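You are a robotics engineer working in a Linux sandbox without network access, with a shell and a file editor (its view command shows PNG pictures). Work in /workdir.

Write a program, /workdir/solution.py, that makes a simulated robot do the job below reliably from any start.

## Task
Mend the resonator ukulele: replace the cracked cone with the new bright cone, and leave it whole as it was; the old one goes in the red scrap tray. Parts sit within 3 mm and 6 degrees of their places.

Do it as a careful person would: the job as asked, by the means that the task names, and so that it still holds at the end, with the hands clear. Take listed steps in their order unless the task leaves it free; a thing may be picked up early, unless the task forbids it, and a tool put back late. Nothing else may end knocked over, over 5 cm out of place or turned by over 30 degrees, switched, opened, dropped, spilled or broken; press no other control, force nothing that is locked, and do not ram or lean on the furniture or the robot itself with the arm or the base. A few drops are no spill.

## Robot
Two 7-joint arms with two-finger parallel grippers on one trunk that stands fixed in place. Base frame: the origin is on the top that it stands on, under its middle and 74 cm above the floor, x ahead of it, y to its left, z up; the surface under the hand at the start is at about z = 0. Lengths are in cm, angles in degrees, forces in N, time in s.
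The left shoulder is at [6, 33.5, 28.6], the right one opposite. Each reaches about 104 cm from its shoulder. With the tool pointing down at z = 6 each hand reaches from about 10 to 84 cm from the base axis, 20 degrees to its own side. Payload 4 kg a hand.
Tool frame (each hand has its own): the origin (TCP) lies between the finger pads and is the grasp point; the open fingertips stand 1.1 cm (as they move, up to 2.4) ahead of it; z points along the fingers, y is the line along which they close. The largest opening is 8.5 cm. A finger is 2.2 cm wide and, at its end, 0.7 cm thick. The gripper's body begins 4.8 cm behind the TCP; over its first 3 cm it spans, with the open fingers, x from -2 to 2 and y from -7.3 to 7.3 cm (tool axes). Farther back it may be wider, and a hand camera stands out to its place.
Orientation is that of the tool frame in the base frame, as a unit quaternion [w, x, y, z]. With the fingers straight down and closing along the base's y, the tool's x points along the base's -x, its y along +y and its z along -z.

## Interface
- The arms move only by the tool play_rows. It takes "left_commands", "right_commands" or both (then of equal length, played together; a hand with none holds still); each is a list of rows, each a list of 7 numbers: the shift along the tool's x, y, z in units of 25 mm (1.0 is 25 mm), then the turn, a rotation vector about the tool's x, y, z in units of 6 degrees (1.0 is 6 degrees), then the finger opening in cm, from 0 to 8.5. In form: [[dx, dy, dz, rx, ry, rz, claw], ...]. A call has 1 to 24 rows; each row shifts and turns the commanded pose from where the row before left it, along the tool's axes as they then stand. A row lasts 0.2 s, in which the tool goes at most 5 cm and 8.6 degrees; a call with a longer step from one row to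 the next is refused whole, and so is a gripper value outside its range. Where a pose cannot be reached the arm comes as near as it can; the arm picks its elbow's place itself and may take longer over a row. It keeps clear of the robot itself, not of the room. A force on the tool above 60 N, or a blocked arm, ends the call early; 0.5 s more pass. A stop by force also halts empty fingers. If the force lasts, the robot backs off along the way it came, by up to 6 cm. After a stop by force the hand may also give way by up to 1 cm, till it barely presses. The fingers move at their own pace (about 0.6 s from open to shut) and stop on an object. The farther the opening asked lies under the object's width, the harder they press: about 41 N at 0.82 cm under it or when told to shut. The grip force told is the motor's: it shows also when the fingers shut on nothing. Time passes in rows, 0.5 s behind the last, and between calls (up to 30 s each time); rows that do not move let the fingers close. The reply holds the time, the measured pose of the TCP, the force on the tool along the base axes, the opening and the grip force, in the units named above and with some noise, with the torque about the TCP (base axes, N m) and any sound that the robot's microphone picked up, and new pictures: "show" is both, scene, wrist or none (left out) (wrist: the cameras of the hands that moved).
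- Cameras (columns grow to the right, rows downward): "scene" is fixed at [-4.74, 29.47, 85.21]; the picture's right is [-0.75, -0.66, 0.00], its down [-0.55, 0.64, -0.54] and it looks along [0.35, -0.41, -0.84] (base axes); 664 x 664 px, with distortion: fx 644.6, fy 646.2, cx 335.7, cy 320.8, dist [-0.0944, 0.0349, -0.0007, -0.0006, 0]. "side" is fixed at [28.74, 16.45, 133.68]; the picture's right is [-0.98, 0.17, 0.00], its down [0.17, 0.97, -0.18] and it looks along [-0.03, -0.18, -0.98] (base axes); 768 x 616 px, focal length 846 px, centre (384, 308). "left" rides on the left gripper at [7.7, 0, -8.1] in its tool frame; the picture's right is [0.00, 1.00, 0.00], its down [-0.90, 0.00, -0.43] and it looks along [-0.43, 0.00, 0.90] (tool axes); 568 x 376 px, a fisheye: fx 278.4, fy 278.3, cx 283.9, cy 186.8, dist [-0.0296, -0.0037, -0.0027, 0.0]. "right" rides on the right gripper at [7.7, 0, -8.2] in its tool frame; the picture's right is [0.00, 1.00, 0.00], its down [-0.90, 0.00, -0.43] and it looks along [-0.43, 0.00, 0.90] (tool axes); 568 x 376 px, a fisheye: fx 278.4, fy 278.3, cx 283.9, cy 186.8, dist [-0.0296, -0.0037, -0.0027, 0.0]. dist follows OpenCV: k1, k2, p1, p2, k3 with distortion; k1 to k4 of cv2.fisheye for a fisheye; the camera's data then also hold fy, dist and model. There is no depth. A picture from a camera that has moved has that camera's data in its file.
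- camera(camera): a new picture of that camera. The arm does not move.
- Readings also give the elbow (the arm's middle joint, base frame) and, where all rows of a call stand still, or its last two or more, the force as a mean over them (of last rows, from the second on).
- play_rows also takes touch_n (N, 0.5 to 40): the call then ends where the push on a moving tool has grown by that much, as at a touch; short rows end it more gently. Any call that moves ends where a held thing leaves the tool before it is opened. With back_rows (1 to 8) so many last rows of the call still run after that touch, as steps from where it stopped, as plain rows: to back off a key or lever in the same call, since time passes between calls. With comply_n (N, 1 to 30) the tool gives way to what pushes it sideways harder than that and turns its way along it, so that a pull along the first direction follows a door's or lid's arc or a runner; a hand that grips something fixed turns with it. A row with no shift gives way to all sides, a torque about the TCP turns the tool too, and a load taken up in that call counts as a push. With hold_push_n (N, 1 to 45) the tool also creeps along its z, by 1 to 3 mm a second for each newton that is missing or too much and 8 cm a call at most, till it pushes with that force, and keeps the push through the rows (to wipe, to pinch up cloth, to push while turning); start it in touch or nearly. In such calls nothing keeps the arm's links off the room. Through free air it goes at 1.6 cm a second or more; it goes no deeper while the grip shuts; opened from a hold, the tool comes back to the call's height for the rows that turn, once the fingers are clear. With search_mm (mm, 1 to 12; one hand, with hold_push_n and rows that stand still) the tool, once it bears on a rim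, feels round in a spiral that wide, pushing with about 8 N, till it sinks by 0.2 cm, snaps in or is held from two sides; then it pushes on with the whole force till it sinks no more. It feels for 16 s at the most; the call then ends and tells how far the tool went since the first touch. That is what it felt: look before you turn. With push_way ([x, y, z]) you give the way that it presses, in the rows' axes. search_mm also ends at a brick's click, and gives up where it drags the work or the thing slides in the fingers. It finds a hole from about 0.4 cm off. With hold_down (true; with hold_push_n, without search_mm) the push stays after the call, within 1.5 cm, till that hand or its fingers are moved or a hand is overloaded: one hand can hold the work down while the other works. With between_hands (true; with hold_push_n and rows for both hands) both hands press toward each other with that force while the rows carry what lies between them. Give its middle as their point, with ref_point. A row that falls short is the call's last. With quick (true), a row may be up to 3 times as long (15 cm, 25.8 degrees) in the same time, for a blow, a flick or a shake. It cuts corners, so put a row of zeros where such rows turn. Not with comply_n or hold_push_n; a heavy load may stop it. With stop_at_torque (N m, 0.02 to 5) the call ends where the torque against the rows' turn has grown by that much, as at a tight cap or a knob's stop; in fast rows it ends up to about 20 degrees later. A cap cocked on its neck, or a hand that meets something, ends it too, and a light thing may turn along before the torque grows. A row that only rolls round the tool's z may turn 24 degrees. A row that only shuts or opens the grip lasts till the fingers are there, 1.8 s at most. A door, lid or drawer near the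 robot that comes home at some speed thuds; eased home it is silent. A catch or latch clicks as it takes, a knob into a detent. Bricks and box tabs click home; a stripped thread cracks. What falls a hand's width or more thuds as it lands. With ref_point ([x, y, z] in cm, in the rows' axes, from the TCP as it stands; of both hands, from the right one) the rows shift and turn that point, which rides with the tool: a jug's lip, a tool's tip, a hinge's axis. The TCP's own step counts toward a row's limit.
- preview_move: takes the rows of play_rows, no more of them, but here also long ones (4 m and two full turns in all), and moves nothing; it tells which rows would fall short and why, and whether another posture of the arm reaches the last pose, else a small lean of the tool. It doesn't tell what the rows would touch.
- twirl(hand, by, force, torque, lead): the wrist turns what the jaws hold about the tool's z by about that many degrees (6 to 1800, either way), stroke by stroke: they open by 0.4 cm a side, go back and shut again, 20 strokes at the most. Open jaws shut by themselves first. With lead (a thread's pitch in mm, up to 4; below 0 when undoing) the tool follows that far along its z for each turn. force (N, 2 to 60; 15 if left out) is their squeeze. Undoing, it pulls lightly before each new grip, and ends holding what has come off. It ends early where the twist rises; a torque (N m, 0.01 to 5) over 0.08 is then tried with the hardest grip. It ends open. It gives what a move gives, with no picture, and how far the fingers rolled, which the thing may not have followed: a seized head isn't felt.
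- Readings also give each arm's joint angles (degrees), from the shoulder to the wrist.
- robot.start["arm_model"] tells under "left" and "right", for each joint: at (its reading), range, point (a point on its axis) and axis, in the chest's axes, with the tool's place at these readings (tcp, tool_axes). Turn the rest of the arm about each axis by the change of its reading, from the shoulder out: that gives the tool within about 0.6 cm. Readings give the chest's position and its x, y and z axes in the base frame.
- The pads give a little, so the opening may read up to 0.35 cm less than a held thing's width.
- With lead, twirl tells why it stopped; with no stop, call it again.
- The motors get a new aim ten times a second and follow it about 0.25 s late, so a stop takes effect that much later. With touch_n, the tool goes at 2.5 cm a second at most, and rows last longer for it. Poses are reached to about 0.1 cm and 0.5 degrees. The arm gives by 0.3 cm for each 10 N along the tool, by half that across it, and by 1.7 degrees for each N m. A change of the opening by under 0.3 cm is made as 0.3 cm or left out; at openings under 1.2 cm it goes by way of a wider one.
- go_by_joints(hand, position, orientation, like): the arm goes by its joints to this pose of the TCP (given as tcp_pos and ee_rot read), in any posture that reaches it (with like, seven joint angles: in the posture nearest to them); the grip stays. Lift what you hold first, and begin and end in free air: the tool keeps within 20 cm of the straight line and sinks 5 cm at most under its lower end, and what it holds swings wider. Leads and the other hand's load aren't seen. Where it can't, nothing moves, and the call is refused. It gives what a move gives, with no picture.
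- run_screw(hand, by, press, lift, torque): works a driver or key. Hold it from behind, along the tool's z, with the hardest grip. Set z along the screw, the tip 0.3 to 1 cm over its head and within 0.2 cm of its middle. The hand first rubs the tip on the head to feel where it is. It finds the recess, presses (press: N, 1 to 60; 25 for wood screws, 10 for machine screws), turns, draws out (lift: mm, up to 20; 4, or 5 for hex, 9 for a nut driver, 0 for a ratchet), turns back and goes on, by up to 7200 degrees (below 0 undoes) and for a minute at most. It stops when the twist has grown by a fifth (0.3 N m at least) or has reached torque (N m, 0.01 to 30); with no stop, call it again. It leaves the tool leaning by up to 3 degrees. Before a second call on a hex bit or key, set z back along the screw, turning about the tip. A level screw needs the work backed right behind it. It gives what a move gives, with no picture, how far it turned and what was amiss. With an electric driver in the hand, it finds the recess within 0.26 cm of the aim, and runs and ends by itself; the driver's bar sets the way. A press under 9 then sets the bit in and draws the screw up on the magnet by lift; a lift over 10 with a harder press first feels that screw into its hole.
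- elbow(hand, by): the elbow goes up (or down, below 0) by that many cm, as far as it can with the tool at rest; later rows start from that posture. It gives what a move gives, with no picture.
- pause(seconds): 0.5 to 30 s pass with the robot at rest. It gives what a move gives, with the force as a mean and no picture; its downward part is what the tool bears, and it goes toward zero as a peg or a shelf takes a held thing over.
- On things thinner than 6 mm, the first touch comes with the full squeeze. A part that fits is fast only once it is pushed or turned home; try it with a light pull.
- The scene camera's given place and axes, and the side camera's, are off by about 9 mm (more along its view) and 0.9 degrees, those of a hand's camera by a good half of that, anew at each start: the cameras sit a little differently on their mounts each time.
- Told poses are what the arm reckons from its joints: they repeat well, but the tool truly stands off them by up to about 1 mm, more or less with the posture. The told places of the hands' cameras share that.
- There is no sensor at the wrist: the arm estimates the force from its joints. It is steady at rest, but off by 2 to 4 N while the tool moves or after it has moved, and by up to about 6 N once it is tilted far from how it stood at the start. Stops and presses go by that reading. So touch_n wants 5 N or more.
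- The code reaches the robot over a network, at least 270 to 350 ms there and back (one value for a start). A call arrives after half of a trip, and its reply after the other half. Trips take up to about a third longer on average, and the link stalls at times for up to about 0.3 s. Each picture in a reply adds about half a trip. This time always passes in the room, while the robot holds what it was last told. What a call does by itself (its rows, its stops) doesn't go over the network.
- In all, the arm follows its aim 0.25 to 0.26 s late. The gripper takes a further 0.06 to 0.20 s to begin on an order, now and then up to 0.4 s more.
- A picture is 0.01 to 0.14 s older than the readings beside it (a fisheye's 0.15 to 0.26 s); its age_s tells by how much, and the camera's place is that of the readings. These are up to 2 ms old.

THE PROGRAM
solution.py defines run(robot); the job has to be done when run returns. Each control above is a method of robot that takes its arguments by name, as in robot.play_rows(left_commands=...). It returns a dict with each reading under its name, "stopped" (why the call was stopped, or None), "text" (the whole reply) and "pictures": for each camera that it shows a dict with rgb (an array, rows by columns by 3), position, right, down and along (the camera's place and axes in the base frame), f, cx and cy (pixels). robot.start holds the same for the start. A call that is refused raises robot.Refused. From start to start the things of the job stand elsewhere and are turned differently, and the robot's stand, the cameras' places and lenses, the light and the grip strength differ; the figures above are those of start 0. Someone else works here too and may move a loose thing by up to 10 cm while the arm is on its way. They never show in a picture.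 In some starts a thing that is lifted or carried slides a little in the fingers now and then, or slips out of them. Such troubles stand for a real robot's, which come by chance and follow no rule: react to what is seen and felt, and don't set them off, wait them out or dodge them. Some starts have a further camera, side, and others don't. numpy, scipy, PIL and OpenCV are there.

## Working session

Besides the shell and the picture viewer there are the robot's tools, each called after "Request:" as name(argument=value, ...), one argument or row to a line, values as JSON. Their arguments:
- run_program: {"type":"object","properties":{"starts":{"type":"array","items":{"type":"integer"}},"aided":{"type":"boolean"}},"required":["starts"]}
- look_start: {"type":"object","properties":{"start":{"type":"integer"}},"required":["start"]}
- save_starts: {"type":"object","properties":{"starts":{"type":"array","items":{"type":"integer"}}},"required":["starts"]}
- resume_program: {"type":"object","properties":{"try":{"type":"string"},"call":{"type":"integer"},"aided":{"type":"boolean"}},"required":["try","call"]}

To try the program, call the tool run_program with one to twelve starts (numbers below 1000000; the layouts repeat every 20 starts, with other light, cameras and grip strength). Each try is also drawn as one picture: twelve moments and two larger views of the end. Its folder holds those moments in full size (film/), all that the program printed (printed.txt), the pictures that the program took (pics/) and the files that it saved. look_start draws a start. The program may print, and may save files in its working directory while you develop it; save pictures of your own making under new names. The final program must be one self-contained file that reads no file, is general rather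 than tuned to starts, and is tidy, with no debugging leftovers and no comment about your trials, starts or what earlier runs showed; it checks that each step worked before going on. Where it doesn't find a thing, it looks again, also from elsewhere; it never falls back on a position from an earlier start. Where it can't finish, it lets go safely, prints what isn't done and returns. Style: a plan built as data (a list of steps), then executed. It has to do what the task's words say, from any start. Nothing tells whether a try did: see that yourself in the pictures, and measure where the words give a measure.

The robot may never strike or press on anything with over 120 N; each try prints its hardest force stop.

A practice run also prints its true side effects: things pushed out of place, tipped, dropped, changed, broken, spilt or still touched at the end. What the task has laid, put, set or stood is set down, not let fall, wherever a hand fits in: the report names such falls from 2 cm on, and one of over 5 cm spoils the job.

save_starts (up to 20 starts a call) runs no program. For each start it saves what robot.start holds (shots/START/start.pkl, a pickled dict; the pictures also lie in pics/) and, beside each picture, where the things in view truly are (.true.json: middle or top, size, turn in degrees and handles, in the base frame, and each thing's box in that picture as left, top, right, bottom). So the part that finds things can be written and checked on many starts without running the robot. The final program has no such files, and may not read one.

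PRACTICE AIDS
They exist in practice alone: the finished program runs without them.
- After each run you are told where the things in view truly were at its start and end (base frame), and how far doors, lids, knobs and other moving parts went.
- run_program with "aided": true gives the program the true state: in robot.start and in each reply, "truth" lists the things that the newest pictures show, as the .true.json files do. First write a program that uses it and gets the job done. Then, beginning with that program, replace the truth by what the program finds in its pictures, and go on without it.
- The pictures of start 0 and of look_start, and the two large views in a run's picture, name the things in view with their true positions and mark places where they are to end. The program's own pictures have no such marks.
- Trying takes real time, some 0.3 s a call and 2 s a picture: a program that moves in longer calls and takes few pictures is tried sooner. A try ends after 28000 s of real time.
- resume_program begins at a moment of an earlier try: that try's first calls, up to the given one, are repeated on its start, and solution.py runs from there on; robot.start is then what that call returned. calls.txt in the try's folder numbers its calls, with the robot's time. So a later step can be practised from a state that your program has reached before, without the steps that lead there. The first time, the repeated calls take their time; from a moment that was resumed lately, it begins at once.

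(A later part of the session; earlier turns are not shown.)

```bash
cd /workdir && cut -c1-230 runs/010_start1/log.txt
```

```text
[  3    5.1] PRINT done: clear the view
[  3    5.1] ADJUST_CAMERAS
[ 10   29.7]   find cover plate [0] [38.91 -9.53  6.17] tilt 0.2 yaw 0.5 [0.98 0.83 0.96 1.   0.96 1.  ] err [-0.88 -0.02  0.72] true tilt 0 yaw 0 0.9s
[ 18   52.4]   find cover plate [1] [38.95 -9.63  6.2 ] tilt 0.2 yaw 0.5 [0.94 0.83 0.99 1.   0.74 1.  ] err [-0.85 -0.12  0.75] true tilt 0 yaw 0 0.1s
[ 18   52.4]   find cover plate [2] [39.04 -9.57  6.2 ] tilt 0.1 yaw 0.5 [0.98 0.7  0.97 0.95 0.95 0.79] err [-0.76 -0.06  0.75] true tilt 0 yaw 0 0.1s
[ 18   52.4]   find cover plate [3] [39.07 -8.88  6.17] tilt 0.2 yaw 0.6 [0.96 0.82 0.97 0.98 0.9  1.  ] err [-0.72  0.62  0.72] true tilt 0 yaw 0 0.1s
[ 18   52.4]   find cover plate [4] [39.71 -8.6   6.2 ] tilt 0.2 yaw 0.6 [0.96 0.52 0.96 0.99 0.79 1.  ] err [-0.08  0.9   0.75] true tilt 0 yaw 0 0.6s
[ 27   75.5]   find cover plate [5] [39.5  -9.39  5.75] tilt 0.5 yaw 0.1 [0.98 0.64 0.6  0.93 0.97 1.  ] err [-0.29  0.11  0.3 ] true tilt 0 yaw 0 0.1s
[ 35   97.4]   find cover plate [6] [39.57 -9.39  5.82] tilt 0.5 yaw 0.2 [0.95 0.83 0.99 1.   0.81 1.  ] err [-0.21  0.1   0.37] true tilt 0 yaw 0 0.1s
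[ 35   97.4]   find cover plate [7] [39.58 -9.4   5.85] tilt 0.5 yaw 0.2 [0.98 0.75 0.99 0.97 0.9  0.86] err [-0.2   0.09  0.4 ] true tilt 0 yaw 0 0.1s
[ 35   97.4]   find cover plate [8] [39.64 -9.48  5.78] tilt 0.4 yaw 0.1 [0.98 0.83 0.99 0.99 0.9  1.  ] err [-0.14  0.02  0.33] true tilt 0 yaw 0 0.1s
[ 35   97.4]   find cover plate [9] [39.78 -9.54  5.87] tilt 0.3 yaw 0.1 [0.95 0.66 0.96 0.99 0.84 1.  ] err [-0.01 -0.04  0.42] true tilt 0 yaw 0 0.1s
[ 35   97.4] PRINT done: adjust the hand cameras on the cover plate
[ 35   97.4] SURVEY
[ 41  114.4]   find ukulele [10, 11, 12] [39.7  -9.44  0.  ] tilt 0.0 yaw 0.0 [0.99 0.97 0.84 0.93 0.89] err [-0.1   0.06 -0.  ] true tilt 0 yaw 0 0.3s
[ 41  114.4]   find ukulele [10, 11, 12] None   0.2s
[ 41  114.4]   find red tray [10, 11, 12] [ 31.23 -33.06  -0.  ] tilt 0.0 yaw 0.0 [0.87 0.93 0.92] err [-0.07 -0.06 -0.  ] true tilt 0 yaw 0 1.1s
[ 41  114.4]   find bright cone [10, 11, 12] [27.16 11.53  0.06] tilt 0.1 yaw 0.0 [0.99 0.56 0.93 0.92 0.93] err [-0.14  0.03  0.01] true tilt 0 yaw 0 1.2s
[ 41  114.4] PRINT done: find the things and the free room
[ 41  114.4] SET_ASIDE cover plate
[ 41  114.4] TAKE cover plate
[ 41  114.4]   choose left cost 11.2 yaw 0 lean 0 -> [18. -6.  0.] tilt 0.0 yaw -30.0 0.2s
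[ 47  134.8]   find cover plate [13, 14] [39.75 -9.38  5.4 ] tilt 0.3 yaw 0.0 [0.94 0.78 0.99 0.99 0.79 1.  ] err [-0.04  0.12 -0.05] true tilt 0 yaw 0 0.2s
[ 49  138.6]   find cover plate [15] [39.75 -9.34  5.4 ] tilt 0.2 yaw 0.1 [0.88 0.8  0.99 0.96 0.76 1.  ] err [-0.04  0.16 -0.05] true tilt 0 yaw 0 0.1s
[ 53  145.3]    text play_rows ['heard: pop'] [39.82 -9.41 11.15]
[ 54  145.3]   grip 16 [0.  0.  4.5] tilt 0.0 w 1.76 err [0.01 0.07 0.1 ] true tilt 0 yaw 0
[ 54  145.3] PUT
[ 56  151.7]   grip 17 [0.  0.  4.6] tilt 0.4 w 1.76 err [ 0.06  0.05 -0.08] true tilt 0 yaw -30
[ 59  154.4]   grip 18 [-0.01  0.    4.55] tilt 0.3 w 1.76 err [ 0.04  0.03 -0.02] true tilt 0 yaw -30
[ 61  158.2]   release [17.98 -6.03 -0.01] tilt 0.2 yaw -29.9 err [-0.02  0.08 -0.06] true tilt 0 yaw -30
[ 65  162.8]   find cover plate [19] [17.96 -6.   -0.01] tilt 0.3 yaw -30.3 [0.98 0.69 0.99 0.99 0.98 1.  ] err [-0.02  0.1  -0.06] true tilt 0 yaw -30 0.1s
[ 65  162.8] PRINT done: lift off the cover plate
[ 65  162.8] SET_ASIDE biscuit
[ 65  162.8] TAKE biscuit
[ 65  162.8]   choose left cost 5.1 yaw 0 lean 0 -> [ 26. -18.   0.] tilt 0.0 yaw 0.0 0.2s
[ 71  180.3]   find biscuit [20, 21] [39.7  -9.37  6.04] tilt 0.9 yaw -0.1 [0.71 0.82 1.   1.   1.  ] err [-0.08  0.13 -0.06] true tilt 0 yaw 0 0.2s
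[ 73  184.1]   find biscuit [22] [39.76 -9.32  5.93] tilt 0.7 yaw -0.3 [0.9  0.86 1.   0.97 1.  ] err [-0.03  0.19 -0.17] true tilt 0 yaw 0 0.1s
[ 78  190.6]   grip 23 [ 0.34 -0.    3.43] tilt 3.0 w 0.39 err [-0.3   0.02  0.41] true tilt 1 yaw 0
[ 78  190.6] PUT
[ 80  196.3]   grip 24 [ 0.34 -0.    3.43] tilt 3.0 w 0.39 err [-0.27  0.07  0.36] true tilt 5 yaw 0
[ 83  199.3]   grip 25 [ 0.19 -0.    3.43] tilt 1.4 w 0.39 err [-0.25  0.1   0.32] true tilt 5 yaw 0
[ 86  202.1]   grip 26 [ 0.19 -0.    3.43] tilt 1.4 w 0.39 err [-0.22  0.01  0.3 ] true tilt 1 yaw 0
[ 88  205.5]   release [ 26.01 -18.01   0.38] tilt 0.3 yaw -0.0 err [-0.19  0.09  0.38] true tilt 1 yaw 0
[ 92  210.1]   find biscuit [27] [ 26.1  -17.95   0.18] tilt 1.9 yaw -0.4 [0.91 0.95 1.   1.   1.  ] err [-0.07  0.15  0.18] true tilt 0 yaw 0 0.1s
[ 92  210.1] PRINT done: lift off the biscuit
[ 92  210.1] SCRAP cracked cone
[ 92  210.1]   choose left cost 2.3 yaw -15 lean 0 -> [ 31.23 -33.06   0.4 ] tilt 0.0 yaw 0.0 0.0s
[ 96  221.2]   find red tray [28, 29] [ 31.3  -32.91   0.  ] tilt 0.0 yaw 0.1 [0.82 0.97 0.96] err [-0.    0.09  0.  ] true tilt 0 yaw 0 0.1s
[ 96  221.2] TAKE cracked cone
[ 96  221.2]   choose left cost 2.2 yaw -15 lean 0 -> [ 31.3  -32.91   0.4 ] tilt 0.0 yaw 0.0 0.0s
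[102  238.5]   find cracked cone [30, 31] [39.7  -9.32  3.44] tilt 0.2 yaw 0.0 [0.91 0.95 1.   0.9  1.  ] err [-0.1   0.08 -0.01] true tilt 0 yaw 0 0.1s
[104  242.2]   find cracked cone [32] [39.72 -9.32  3.43] tilt 0.4 yaw 0.0 [0.86 0.96 0.96 0.88 1.  ] err [-0.07  0.09 -0.02] true tilt 0 yaw 0 0.0s
[109  249.2]   grip 33 [-0.03  0.1   4.49] tilt 0.6 w 3.63 err [ 0.01  0.11 -0.  ] true tilt 0 yaw 0
[109  249.2] PUT
[111  255.2]   grip 34 [-0.04  0.11  4.48] tilt 0.5 w 3.63 err [0.02 0.1  0.  ] true tilt 0 yaw 0
[114  258.7]   grip 35 [-0.02  0.11  4.5 ] tilt 0.6 w 3.63 err [-0.01  0.13 -0.05] true tilt 1 yaw 0
[116  262.8]   release [ 31.3  -32.98   0.42] tilt 0.1 yaw 0.1 err [ 0.    0.13 -0.03] true tilt 0 yaw 0
[123  277.8]   find red tray [36, 37] [ 31.29 -32.97   0.  ] tilt 0.0 yaw 0.0 [0.92 0.98 0.97] err [-0.01  0.03  0.  ] true tilt 0 yaw 0 0.1s
[123  277.8]   find cracked cone [36, 37] [ 31.26 -33.18   0.29] tilt 0.3 yaw 0.1 [0.99 0.85 0.9  0.99 1.  ] err [-0.03  0.02 -0.16] true tilt 0 yaw 0 0.1s
[123  277.8] PRINT done: lay the cracked cone in the red tray
[123  277.8] SEAT bright cone
[123  277.8]   choose left cost 0.1 yaw 0 lean 0 -> [39.7  -9.44  3.4 ] tilt 0.0 yaw 0.0 0.0s
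[127  288.9]   find ukulele [38, 39] [39.68 -9.33 -0.  ] tilt 0.0 yaw -0.2 [0.99 0.97 0.67 1.   0.98] err [-0.06  0.17 -0.  ] true tilt 0 yaw 0 0.1s
[127  288.9] TAKE bright cone
[127  288.9]   choose left cost 0.1 yaw 0 lean 0 -> [39.68 -9.33  3.4 ] tilt 0.0 yaw 0.0 0.0s
[132  304.9]   find bright cone [40, 41] [27.23 11.62  0.02] tilt 0.3 yaw 0.0 [0.96 0.78 0.91 0.99 1.  ] err [-0.07  0.12 -0.03] true tilt 0 yaw 0 0.1s
[134  308.7]   find bright cone [42] [27.25 11.62  0.01] tilt 0.2 yaw 0.0 [0.97 0.96 0.92 0.97 0.99] err [-0.04  0.13 -0.04] true tilt 0 yaw 0 0.0s
[139  315.9]   grip 43 [-0.1   0.07  4.44] tilt 0.1 w 3.78 err [0.01 0.12 0.08] true tilt 0 yaw 0
[139  315.9] PUT
[141  321.8]   grip 44 [-0.04  0.1   4.42] tilt 0.4 w 3.78 err [-0.03  0.12 -0.05] true tilt 0 yaw 0
[144  324.9]   grip 45 [-0.01  0.08  4.38] tilt 0.3 w 3.78 err [-0.05  0.18 -0.03] true tilt 0 yaw 0
[146  331.6]   release [39.82 -9.4   3.48] tilt 0.3 yaw -0.0 err [0.01 0.11 0.03] true tilt 0 yaw 0
[153  346.8]   find bright cone [46, 47] [39.67 -9.37  3.41] tilt 0.2 yaw -0.0 [0.9  0.81 0.85 0.91 1.  ] err [-0.03  0.13 -0.04] true tilt 0 yaw 0 0.1s
[153  346.8]   seated bright cone True [-0.01 -0.04  0.01] tilt 0.2 yaw 0.2
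[153  346.8] PRINT done: set the bright cone in the well
[153  346.8] SEAT biscuit
[153  346.8]   choose left cost 0.4 yaw -0 lean 0 -> [39.67 -9.37  6.1 ] tilt 0.0 yaw -0.2 0.0s
[157  357.8]   find ukulele [48, 49] [39.69 -9.34 -0.  ] tilt 0.0 yaw -0.2 [0.97 0.96 0.69 0.99 0.97] err [-0.05  0.16 -0.  ] true tilt 0 yaw 0 0.1s
[157  357.8]   find bright cone [48, 49] [39.68 -9.37  3.43] tilt 0.3 yaw -0.0 [0.87 0.84 0.9  0.91 1.  ] err [-0.02  0.13 -0.02] true tilt 0 yaw 0 0.1s
[157  357.8]   seated bright cone True [-0.01 -0.03  0.03] tilt 0.3 yaw 0.2
[157  357.8] TAKE biscuit
[157  357.8]   choose left cost 0.4 yaw -0 lean 0 -> [39.68 -9.37  6.1 ] tilt 0.0 yaw -0.2 0.0s
[163  375.3]   find biscuit [50, 51] [ 26.16 -17.96   0.05] tilt 0.7 yaw -0.1 [0.88 0.93 1.   1.   1.  ] err [-0.03  0.15  0.05] true tilt 0 yaw 0 0.1s
[165  379.1]   find biscuit [52] [ 26.21 -17.9   -0.01] tilt 0.5 yaw 0.1 [0.79 0.95 1.   0.97 1.  ] err [ 0.02  0.2  -0.01] true tilt 0 yaw 0 0.1s
[170  385.6]   grip 53 [0.  0.  3.8] tilt 0.0 w 0.39 err [-0.05 -0.02  0.1 ] true tilt 1 yaw 0
[170  385.6] PUT
[172  391.1]   grip 54 [0.  0.  3.8] tilt 0.0 w 0.39 err [-0.16  0.06  0.13] true tilt 1 yaw 0
[175  394.0]   grip 55 [0.  0.  3.8] tilt 0.0 w 0.39 err [-0.11 -0.05  0.1 ] true tilt 1 yaw 0
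[177  398.3]   release [39.68 -9.34  6.15] tilt 0.3 yaw -0.2 err [-0.01  0.05  0.05] true tilt 1 yaw 0
[184  413.3]   find biscuit [56, 57] [39.68 -9.31  6.04] tilt 4.5 yaw -0.9 [0.97 0.79 1.   0.79 1.  ] err [-0.04  0.11 -0.06] true tilt 0 yaw 0 0.1s
[184  413.3]   seated biscuit False [-0.01  0.06 -0.06] tilt 4.5 yaw -0.7
[184  413.3]   !! seat the biscuit does not sit in its place
[184  413.3] PRINT setback (set the biscuit on the cone): the biscuit does not sit in its place
[184  413.3] FREE_HAND
[184  413.3] SEAT biscuit
[184  413.3] SET_ASIDE biscuit
[184  413.3] TAKE biscuit
[184  413.3]   choose left cost 5.2 yaw -1 lean 0 -> [26. 10.  0.] tilt 0.0 yaw -0.9 0.2s
[189  429.4]   find biscuit [58, 59] [39.66 -9.32  6.04] tilt 6.0 yaw -1.1 [0.97 0.77 1.   0.88 1.  ] err [-0.03  0.11 -0.07] true tilt 0 yaw 0 0.1s
[191  433.1]   find biscuit [60] [39.8  -9.29  5.91] tilt 0.6 yaw -0.2 [0.94 0.95 1.   0.77 0.97] err [-0.    0.12 -0.19] true tilt 0 yaw 0 0.1s
[196  439.7]   grip 61 [0.  0.  3.8] tilt 0.0 w 0.39 err [ 0.06 -0.    0.06] true tilt 0 yaw -1
[196  439.7] PUT
[199  447.3]   grip 62 [0.16 0.   3.56] tilt 1.2 w 0.39 err [-0.17  0.06  0.3 ] true tilt 2 yaw -1
[202  450.2]   grip 63 [0.23 0.   3.57] tilt 0.4 w 0.39 err [-0.22  0.03  0.24] true tilt 1 yaw -1
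[204  453.6]   release [26.   10.    0.33] tilt 0.4 yaw -0.6 err [-0.19  0.    0.33] true tilt 2 yaw -1
[208  458.0]   find biscuit [64] [26.15 10.06  0.07] tilt 2.0 yaw -1.2 [0.97 0.86 1.   1.   1.  ] err [-0.11  0.06  0.07] true tilt 0 yaw -1 0.1s
[208  458.0]   choose left cost 0.2 yaw -1 lean 0 -> [39.68 -9.37  6.1 ] tilt 0.0 yaw -0.2 0.0s
[212  469.0]   find ukulele [65, 66] [39.68 -9.33 -0.  ] tilt 0.0 yaw -0.2 [0.94 0.98 0.66 0.98 1.  ] err [-0.07  0.17 -0.  ] true tilt 0 yaw 0 0.1s
[212  469.0]   find bright cone [65, 66] [39.7  -9.31  3.4 ] tilt 0.4 yaw -0.0 [0.92 0.85 0.85 0.88 1.  ] err [-0.09  0.1  -0.05] true tilt 0 yaw 0 0.1s
[212  469.0]   seated bright cone True [ 0.02  0.02 -0.  ] tilt 0.4 yaw 0.2
[212  469.0] TAKE biscuit
[212  469.0]   choose left cost 0.2 yaw -1 lean 0 -> [39.7  -9.31  6.1 ] tilt 0.0 yaw -0.2 0.0s
[217  485.0]   find biscuit [67, 68] [26.17 10.06  0.08] tilt 1.2 yaw -1.0 [0.96 0.72 1.   1.   1.  ] err [-0.11  0.06  0.08] true tilt 0 yaw -1 0.1s
[219  488.8]   find biscuit [69] [26.26 10.08 -0.03] tilt 0.5 yaw -0.8 [0.96 0.95 1.   0.98 1.  ] err [-0.04  0.08 -0.03] true tilt 0 yaw -1 0.1s
[224  495.3]   grip 70 [0.  0.  3.8] tilt 0.0 w 0.39 err [-0.09 -0.01  0.1 ] true tilt 1 yaw -1
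[224  495.3] PUT
[227  502.9]   grip 71 [0.  0.  3.8] tilt 0.0 w 0.39 err [-0.07 -0.03  0.04] true tilt 1 yaw 0
[230  505.8]   grip 72 [0.  0.  3.8] tilt 0.0 w 0.39 err [-0.09  0.02 -0.  ] true tilt 1 yaw 0
[232  510.3]   release [39.7  -9.29  6.11] tilt 0.1 yaw -0.3 err [-0.1   0.01  0.01] true tilt 1 yaw 0
[239  525.2]   find biscuit [73, 74] [39.73 -9.32  5.94] tilt 2.5 yaw -0.8 [0.97 0.85 1.   0.84 1.  ] err [-0.03  0.09 -0.16] true tilt 0 yaw 0 0.1s
[239  525.2]   seated biscuit True [ 0.03 -0.02 -0.16] tilt 2.5 yaw -0.7
[239  525.2] PRINT done: set the biscuit on the cone
[239  525.2] FREE_HAND
[239  525.2] SEAT cover plate
[239  525.2]   choose left cost 1.6 yaw -30 lean 0 -> [39.68 -9.33  5.4 ] tilt 0.0 yaw -0.2 0.0s
[243  536.3]   find ukulele [75, 76] [39.69 -9.33 -0.  ] tilt 0.0 yaw -0.2 [0.95 0.96 0.67 0.98 0.98] err [-0.06  0.17 -0.  ] true tilt 0 yaw 0 0.1s
[243  536.3]   find biscuit [75, 76] [39.74 -9.3   5.93] tilt 1.8 yaw -0.7 [0.96 0.88 1.   0.77 1.  ] err [-0.03  0.11 -0.17] true tilt 0 yaw 0 0.1s
[243  536.3]   seated biscuit True [ 0.04  0.   -0.17] tilt 1.8 yaw -0.5
[243  536.3] TAKE cover plate
[243  536.3]   choose left cost 1.6 yaw -30 lean 0 -> [39.69 -9.33  5.4 ] tilt 0.0 yaw -0.2 0.0s
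[249  554.0]   find cover plate [77, 78] [17.97 -5.97 -0.01] tilt 0.3 yaw -30.3 [0.99 0.7  0.98 0.99 0.98 1.  ] err [-0.02  0.13 -0.06] true tilt 0 yaw -30 0.2s
[251  557.8]   find cover plate [79] [17.99 -5.97 -0.01] tilt 0.2 yaw -30.3 [0.97 0.76 0.96 0.95 0.96 1.  ] err [ 0.    0.13 -0.06] true tilt 0 yaw -30 0.1s
[256  564.4]   grip 80 [-0.11  0.    4.58] tilt 0.6 w 1.76 err [ 0.01  0.07 -0.05] true tilt 0 yaw -30
[256  564.4] PUT
[258  570.3]   grip 81 [-0.11  0.    4.58] tilt 0.6 w 1.76 err [ 0.05  0.06 -0.05] true tilt 0 yaw 0
[261  574.0]   grip 82 [-0.11  0.    4.58] tilt 0.6 w 1.76 err [-0.1   0.08 -0.2 ] true tilt 0 yaw 0
[263  578.8]   release [39.71 -9.41  5.43] tilt 0.3 yaw -0.2 err [ 0.   -0.   -0.12] true tilt 0 yaw 0
[270  593.8]   find cover plate [83, 84] [39.67 -9.32  5.54] tilt 0.3 yaw -0.3 [0.92 0.79 0.99 0.99 0.76 1.  ] err [-0.02  0.09 -0.01] true tilt 0 yaw 0 0.2s
[270  593.8]   seated cover plate True [-0.02  0.02  0.14] tilt 0.3 yaw -0.1
[270  593.8] PRINT done: put the cover plate back
[270  593.8] FREE_HAND
[270  593.8] PRESS_HOME cover plate
[275  607.6]    text play_rows ['heard: snap'] [39.73 -9.38 11.65]
[282  623.0]   find cover plate [85, 86] [39.7  -9.36  5.39] tilt 0.2 yaw -0.3 [0.92 0.78 0.99 0.99 0.78 1.  ] err [ 0.01  0.14 -0.06] true tilt 0 yaw 0 0.2s
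[282  623.0]   seated cover plate True [ 0.02 -0.03 -0.01] tilt 0.2 yaw -0.1
[282  623.0] PRINT done: press the cover plate home
[284  631.5] PRINT done: take the hands away
```

View /workdir/runs/010_start1/film.png

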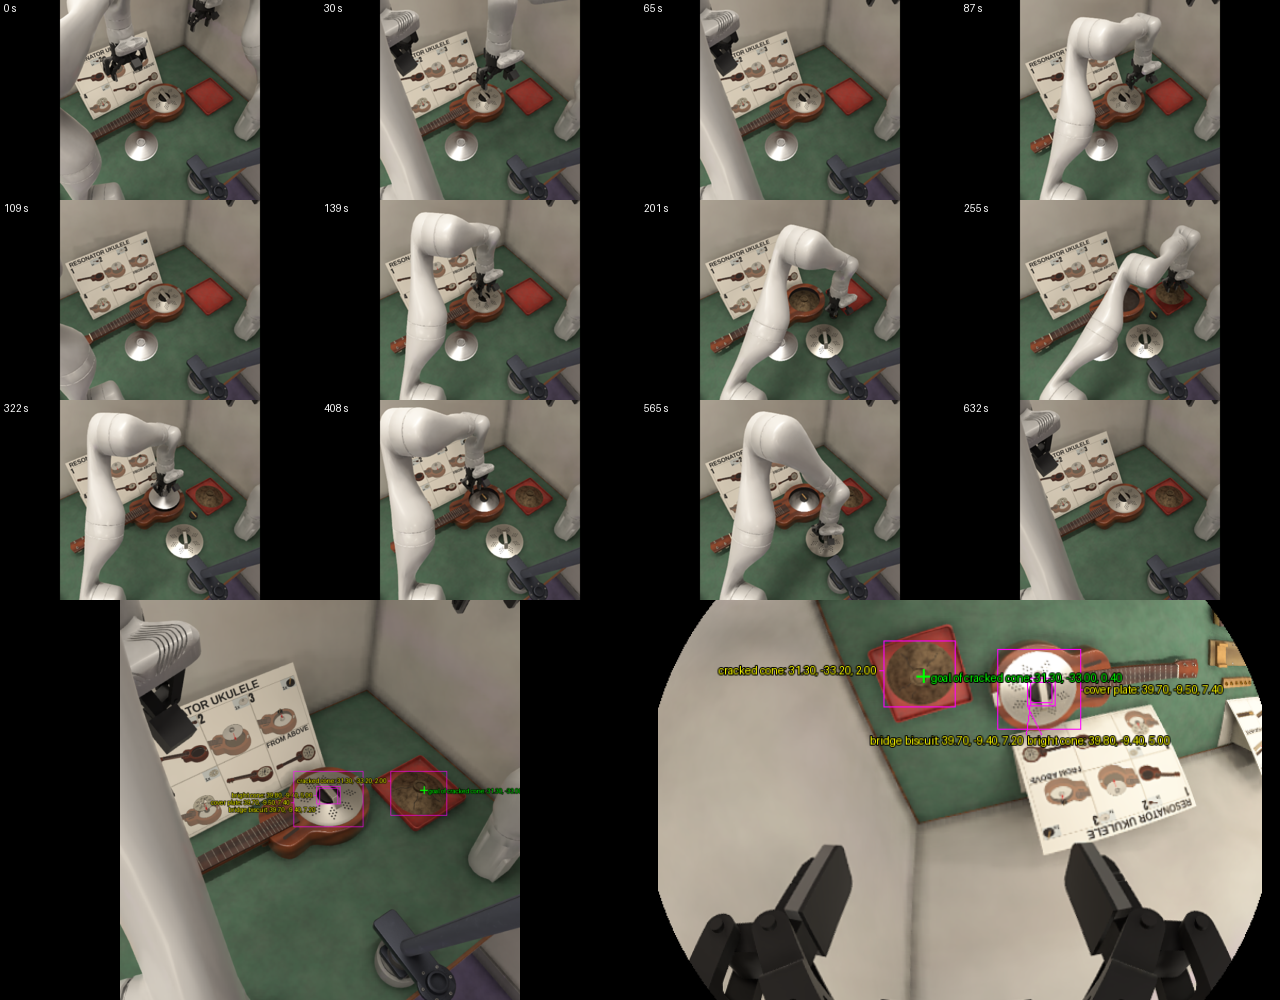

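```bash
cd /workdir && ls && ls dev runs tmp && cat build.sh && cat dev/p1_head.py dev/p2_things.py
```

```text
__pycache__
build.sh
dev
pics
runs
shots
solution.py
start0
tmp
dev:
base.py
cam.py
e1.py
e2.py
e3.py
e4.py
e5.py
e6.py
hook.py
kin.py
mont.py
off.py
p1_head.py
p2_arm.py
p2_things.py
p3_view.py
p4_bench.py
p5_job.py

runs:
002_start0
003_start0
004_start0
005_start1
005_start10
005_start13
005_start6
006_start11
006_start12
006_start14
006_start15
006_start16
006_start2
006_start3
006_start4
006_start5
006_start7
006_start8
006_start9
007_start0
008_start12
008_start16
008_start21
008_start24
008_start27
008_start3
008_start30
008_start33
008_start35
008_start37
008_start39
008_start8
009_start1
010_start1

tmp:
a.png
b.png
ba.py
geo.py
geo2.py
m0.png
m1.png
m2.png
mounts.pkl
o0.txt
o1.txt
scene0.png
scene1.png
side0.png
side1.png
slips.py
t1.py
t10.py
t11.py
t2.py
t3.py
t4.py
t5.py
t5b.py
t6.py
t7.py
t8.py
t9.py
tr.py
v1.py
x.npy
xl.npy
#!/bin/bash
cd /workdir/dev
cat p1_head.py p2_things.py p3_view.py p2_arm.py p4_bench.py p5_job.py $@ > ../solution.py
python3 -m py_compile ../solution.py && wc -l ../solution.py
"""Replace the cracked cone of a resonator ukulele with the bright one.

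The cover plate and the bridge biscuit are lifted off and set aside, the cracked cone goes into
the red tray, and the bright cone, the biscuit and the plate are stacked back into the well.
Lengths are in cm and angles in degrees, in the robot's base frame unless said otherwise.
"""
from collections import namedtuple
from dataclasses import dataclass, replace
from functools import cached_property

import cv2
import numpy as np
from scipy import ndimage
from scipy.spatial.transform import Rotation

UP = np.array([0.0, 0.0, 1.0])
HANDS = ("left", "right")


class Trouble(Exception):
    """A step did not work out; the message tells why."""


class Unseated(Trouble):
    """A part that an earlier step put in is not in its seat."""

    def __init__(self, part):
        super().__init__(f"the {part.name} does not sit in its place")
        self.part = part


# ------------------------------------------------------------------------------------ poses

def turn(axis, degrees):
    return Rotation.from_euler(axis, degrees, degrees=True).as_matrix()


def unit(v):
    return v / (np.linalg.norm(v, axis=-1, keepdims=True) + 1e-12)


def flat_length(v):
    return np.hypot(v[..., 0], v[..., 1])


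def ramp(value, low, high):
    return np.clip((value - low) / (high - low), 0.0, 1.0)


def wrap(degrees, period=360.0):
    return (degrees + period / 2) % period - period / 2


def tilt_onto(axis):
    """The smallest rotation that takes the vertical to this axis."""
    about = np.cross(UP, axis)
    return Rotation.from_rotvec(unit(about) * np.arctan2(np.linalg.norm(about), axis[2])).as_matrix()


class Pose:
    """A position and a rotation matrix."""

    def __init__(self, p, R=np.eye(3)):
        self.p, self.R = np.array(p, float), np.array(R, float)

    def __mul__(self, other):
        return Pose(self(other.p), self.R @ other.R)

    def __call__(self, points):
        return np.asarray(points) @ self.R.T + self.p

    def inverse(self):
        return Pose(-self.p @ self.R, self.R.T)

    def shifted(self, by):
        return Pose(self.p + by, self.R)

    def at_height(self, z):
        return Pose([*self.p[:2], z], self.R)

    def nudged(self, x):
        """Shifted by x[:3] and turned by the rotation vector x[3:6], both along its own axes."""
        return self * Pose(x[:3], Rotation.from_rotvec(x[3:6]).as_matrix())

    def spun(self, degrees):
        return Pose(self.p, self.R @ turn("z", degrees))

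    def backed(self, distance):
        return Pose(self.p - distance * self.R[:, 2], self.R)

    def toward(self, other, share):
        rest = Rotation.from_matrix(self.R.T @ other.R).as_rotvec()
        return Pose(self.p + share * (other.p - self.p), self.R @ Rotation.from_rotvec(share * rest).as_matrix())

    def gap(self, other):
        """Distance and angle to another pose."""
        angle = Rotation.from_matrix(self.R.T @ other.R).magnitude()
        return np.linalg.norm(self.p - other.p), np.degrees(angle)

    @property
    def tilt(self):
        return np.degrees(np.arccos(np.clip(self.R[2, 2], -1, 1)))

    @property
    def yaw(self):
        level = tilt_onto(self.R[:, 2]).T @ self.R
        return np.degrees(np.arctan2(level[1, 0], level[0, 0]))


def level(x, y, z, yaw=0.0):
    return Pose([x, y, z], turn("z", yaw))


def hand_down(p, yaw=0.0):
    """The tool pointing down; at yaw 0 the jaws close along y and the camera stands toward -x."""
    return Pose(p, turn("z", yaw) @ turn("y", 180))


def hand_yaw(R):
    return np.degrees(np.arctan2(-R[..., 0, 1], R[..., 1, 1]))



# ----------------------------------------------------------------------------------- things
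# Each thing has its origin under its middle, at its foot. The ukulele's lies under the well, with
# y along the neck; the strap of the cover and the saddle of the biscuit run along x.

BODY_TOP = 5.9
WELL_FLOOR = 3.4
WELL_RADIUS = 7.72
TRAY_FLOOR = 0.4

# Colours against the cover's metal: ln(R/G), ln(G/B), leeway of these, least and most brightness.
COLOURS = {
    "metal": (-0.02, -0.04, 0.15, 0.26, 9.0),
    "tarnish": (0.21, 0.24, 0.15, 0.10, 0.60),
    "red": (0.86, 0.05, 0.24, 0.15, 9.0),
    "wood": (0.42, 0.15, 0.23, 0.15, 9.0),
    "black": (0.02, -0.02, 0.14, 0.0, 0.34),
    "grey": (0.02, -0.02, 0.14, 0.0, 0.50),
    "yellow": (0.18, 0.34, 0.17, 0.30, 9.0),
}


def circle(radius, z=0.0, count=24, arc=(0, 360)):
    angles = np.radians(np.linspace(*arc, count, endpoint=False) + (arc[1] - arc[0]) / count / 2)
    return np.c_[radius * np.cos(angles), radius * np.sin(angles), np.full(count, z)]


def oblong(half_x, half_y, z=0.0):
    return np.array([(half_x, half_y, z), (-half_x, half_y, z), (-half_x, -half_y, z), (half_x, -half_y, z)])


def wall(points, normals, foot, top, tone):
    """The upper and lower edges of an upright wall.

    A row holds a point, the normals of the two faces that meet there, and whether the inner side
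    looks brighter (1), darker (-1) or either (0). An edge shows where just one face is in sight.
    """
    ones = np.ones((len(points), 1))
    return np.vstack([np.c_[points[:, :2], z * ones, normals, face * UP * ones, tone * ones]
                      for z, face in ((top, 1), (foot, -1))])


def drum(radius, foot, top, tone=0, count=72):
    return wall(circle(radius, 0, count), circle(1, 0, count), foot, top, tone)


def side(a, b, foot, top, tone=0, count=8):
    """A straight wall from a to b, with the thing to its left."""
    points = np.linspace(a, b, 2 * count + 1)[1::2]
    return wall(points, np.tile(unit(np.array([b[1] - a[1], a[0] - b[0], 0.0])), (count, 1)), foot, top, tone)


def block(half_x, half_y, foot, top, tone=0, counts=(10, 10)):
    corners = oblong(half_x, half_y)
    return np.vstack([side(corners[k - 1], corners[k], foot, top, tone, counts[k % 2]) for k in range(4)])


@dataclass(frozen=True, eq=False)
class Thing:
    name: str
    radius: float
    height: float
    patches: list                       # (colour, points, weight); a weight below 0 means any other colour
    outlines: list                      # groups of edges, each of which has to be seen
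    highest: float = 0                  # its foot lies no higher than this
    steepest: float = 0                 # and it tilts no more than this
    period: float = 0                   # it looks the same after this turn; 0 if it is round
    dots: np.ndarray = None
    width: float = 0                    # between the fingers
    opening: float = 0                  # of the jaws, before and after
    grip: float = 0                     # height of the TCP over its foot


def cone(name, colour, tone):
    return Thing(
        name, 7.55, 3.1,
        [(colour, np.vstack([circle(7.0, 0.3), circle(4.5, 1.3, 12)]), 1.0), (colour, circle(8.1), -1.0),
         (colour, np.vstack([circle(1.6, 3.0, 8), circle(2.3, 2.1, 8)]), 0.4)],
        [drum(7.56, 0.0, 0.03, tone, 90), np.vstack([drum(1.9, 3.03, 3.03, 0, 20), drum(1.28, 2.95, 2.95, 0, 14)])],
        highest=8, steepest=45, width=3.81, opening=6.0, grip=4.45)


CRACKED = cone("cracked cone", "tarnish", 0)
BRIGHT = cone("bright cone", "metal", 1)
HOLES = [(4.0, 0), (4.7, -5), (4.7, 5), (5.4, -9), (5.4, 0), (5.4, 9), (6.1, -4), (6.1, 4), (6.8, 0)]
COVER = Thing(
    "cover plate", 8.6, 3.9,
    [("metal", np.vstack([circle(8.0, 0.8), circle(3.4, 1.7, 8)]), 1.0), ("metal", circle(9.2, 0.6), -0.8),
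     ("metal", np.linspace((-2.4, 0, 3.9), (2.4, 0, 3.9), 7), 0.2)],
    [drum(8.6, 0.67, 0.7, 1),
     np.vstack([drum(2.86, 1.82, 1.82, -1, 32),
                side((-2.5, -0.9), (2.5, -0.9), 3.6, 3.8, 0, 14), side((2.5, 0.9), (-2.5, 0.9), 3.6, 3.8, 0, 14)])],
    highest=9, steepest=45, period=180,
    dots=np.array([turn("z", 22.5 + 45 * k + a) @ (r, 0, 2.485 - 0.223 * r) for k in range(8) for r, a in HOLES]),
    width=1.8, opening=4.0, grip=4.5)
BISCUIT = Thing(
    "biscuit", 2.2, 2.2,
    [("grey", np.vstack([circle(1.6, 1.2, 6, (30, 150)), circle(1.6, 1.2, 6, (210, 330))]), 1.0),
     ("black", circle(3.0, 0.8, 16), -0.5), ("yellow", np.linspace((-1.6, 0, 2.0), (1.6, 0, 2.0), 7), 0.8)],
    [drum(2.2, 0.41, 1.18, -1, 48), block(1.9, 0.205, 1.35, 2.1, 1, (3, 12))],
    highest=8, steepest=35, period=180, width=0.41, opening=3.0, grip=3.8)
# The biscuit lying on its saddle, described with its peg upward.
UPTURNED = Thing(
    "biscuit", 2.2, 2.2,
    [("black", np.vstack([circle(1.7, 1.8, 16), circle(0.6, 2.2, 4)]), 1.0), ("black", circle(3.0, 1.4, 16), -1.0)],
    [drum(2.2, 1.02, 1.79, -1, 48), drum(1.15, 2.15, 2.15, 0, 16)],
    highest=7, steepest=50, width=4.4, opening=6.4, grip=2.9)
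TRAY = Thing(
    "red tray", 9.25, 2.0,
    [("red", block(8.4, 8.4, 1.2, 1.2, counts=(4, 4))[:, :3], 1.0),
     ("red", block(10.4, 10.4, 1.2, 1.2, counts=(4, 4))[:, :3], -1.0)],
    [block(9.28, 9.28, 0.25, 1.85, counts=(20, 20))], period=90)
UKULELE = Thing(
    "ukulele", 10.3, 6.7,
    [("wood", circle(9.5, 6, 20, (115, 425)), 1.0), ("wood", circle(7.0, 6), -0.7),
     ("wood", np.vstack([oblong(5.5, 1.8, 6), oblong(3.0, 3.6, 6)]) + (0, 12.8, 0), 0.5)],
    [drum(WELL_RADIUS, 5.82, 5.82, -1, 90),
     np.vstack([side((2.34, 10.5), (1.78, 38), 6.4, 6.4, 0, 20), side((-1.78, 38), (-2.34, 10.5), 6.4, 6.4, 0, 20)]
               + [side(*[(3.64 * k + 0.46 * way, 11.4), (4.15 * k + 0.46 * way, 14.6)][::way], 5.95, 5.95, -1, 6)
                  for k in (-1, 1) for way in (-1, 1)])],
    period=360)
# With its cover on, the well's rim is hidden.
WHOLE_UKULELE = replace(UKULELE, outlines=[drum(8.6, 6.07, 6.1, 1), UKULELE.outlines[1]])

# The height of a part's foot when it sits in the ukulele, how far it sinks into that seat, and
# the part that has to be in before it.
Seat = namedtuple("Seat", "height sink base")
SEATS = {CRACKED: Seat(WELL_FLOOR, 2.6, None), BRIGHT: Seat(WELL_FLOOR, 2.6, None),
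         BISCUIT: Seat(6.1, 0.4, BRIGHT), COVER: Seat(5.4, 0.6, BISCUIT)}


def off_body(local):
    """Distance outside the body's outline, for points in the ukulele's frame."""
    return np.minimum(flat_length(local) - UKULELE.radius, flat_length(local - (0, 12, 0)) - 7.0)


def from_neck(local):
    """The way from the neck's middle line to each point."""
    return (local - np.clip(local, (0, 15, 0), (0, 46, 0))) * (1, 1, 0)


def off_neck(local):
    return flat_length(from_neck(local)) - 2.8


def off_wood(local):
    """Distance outside the ukulele's top, which has the well as a hole."""
    return np.maximum(np.minimum(off_body(local), off_neck(local)), WELL_RADIUS - flat_length(local))
```

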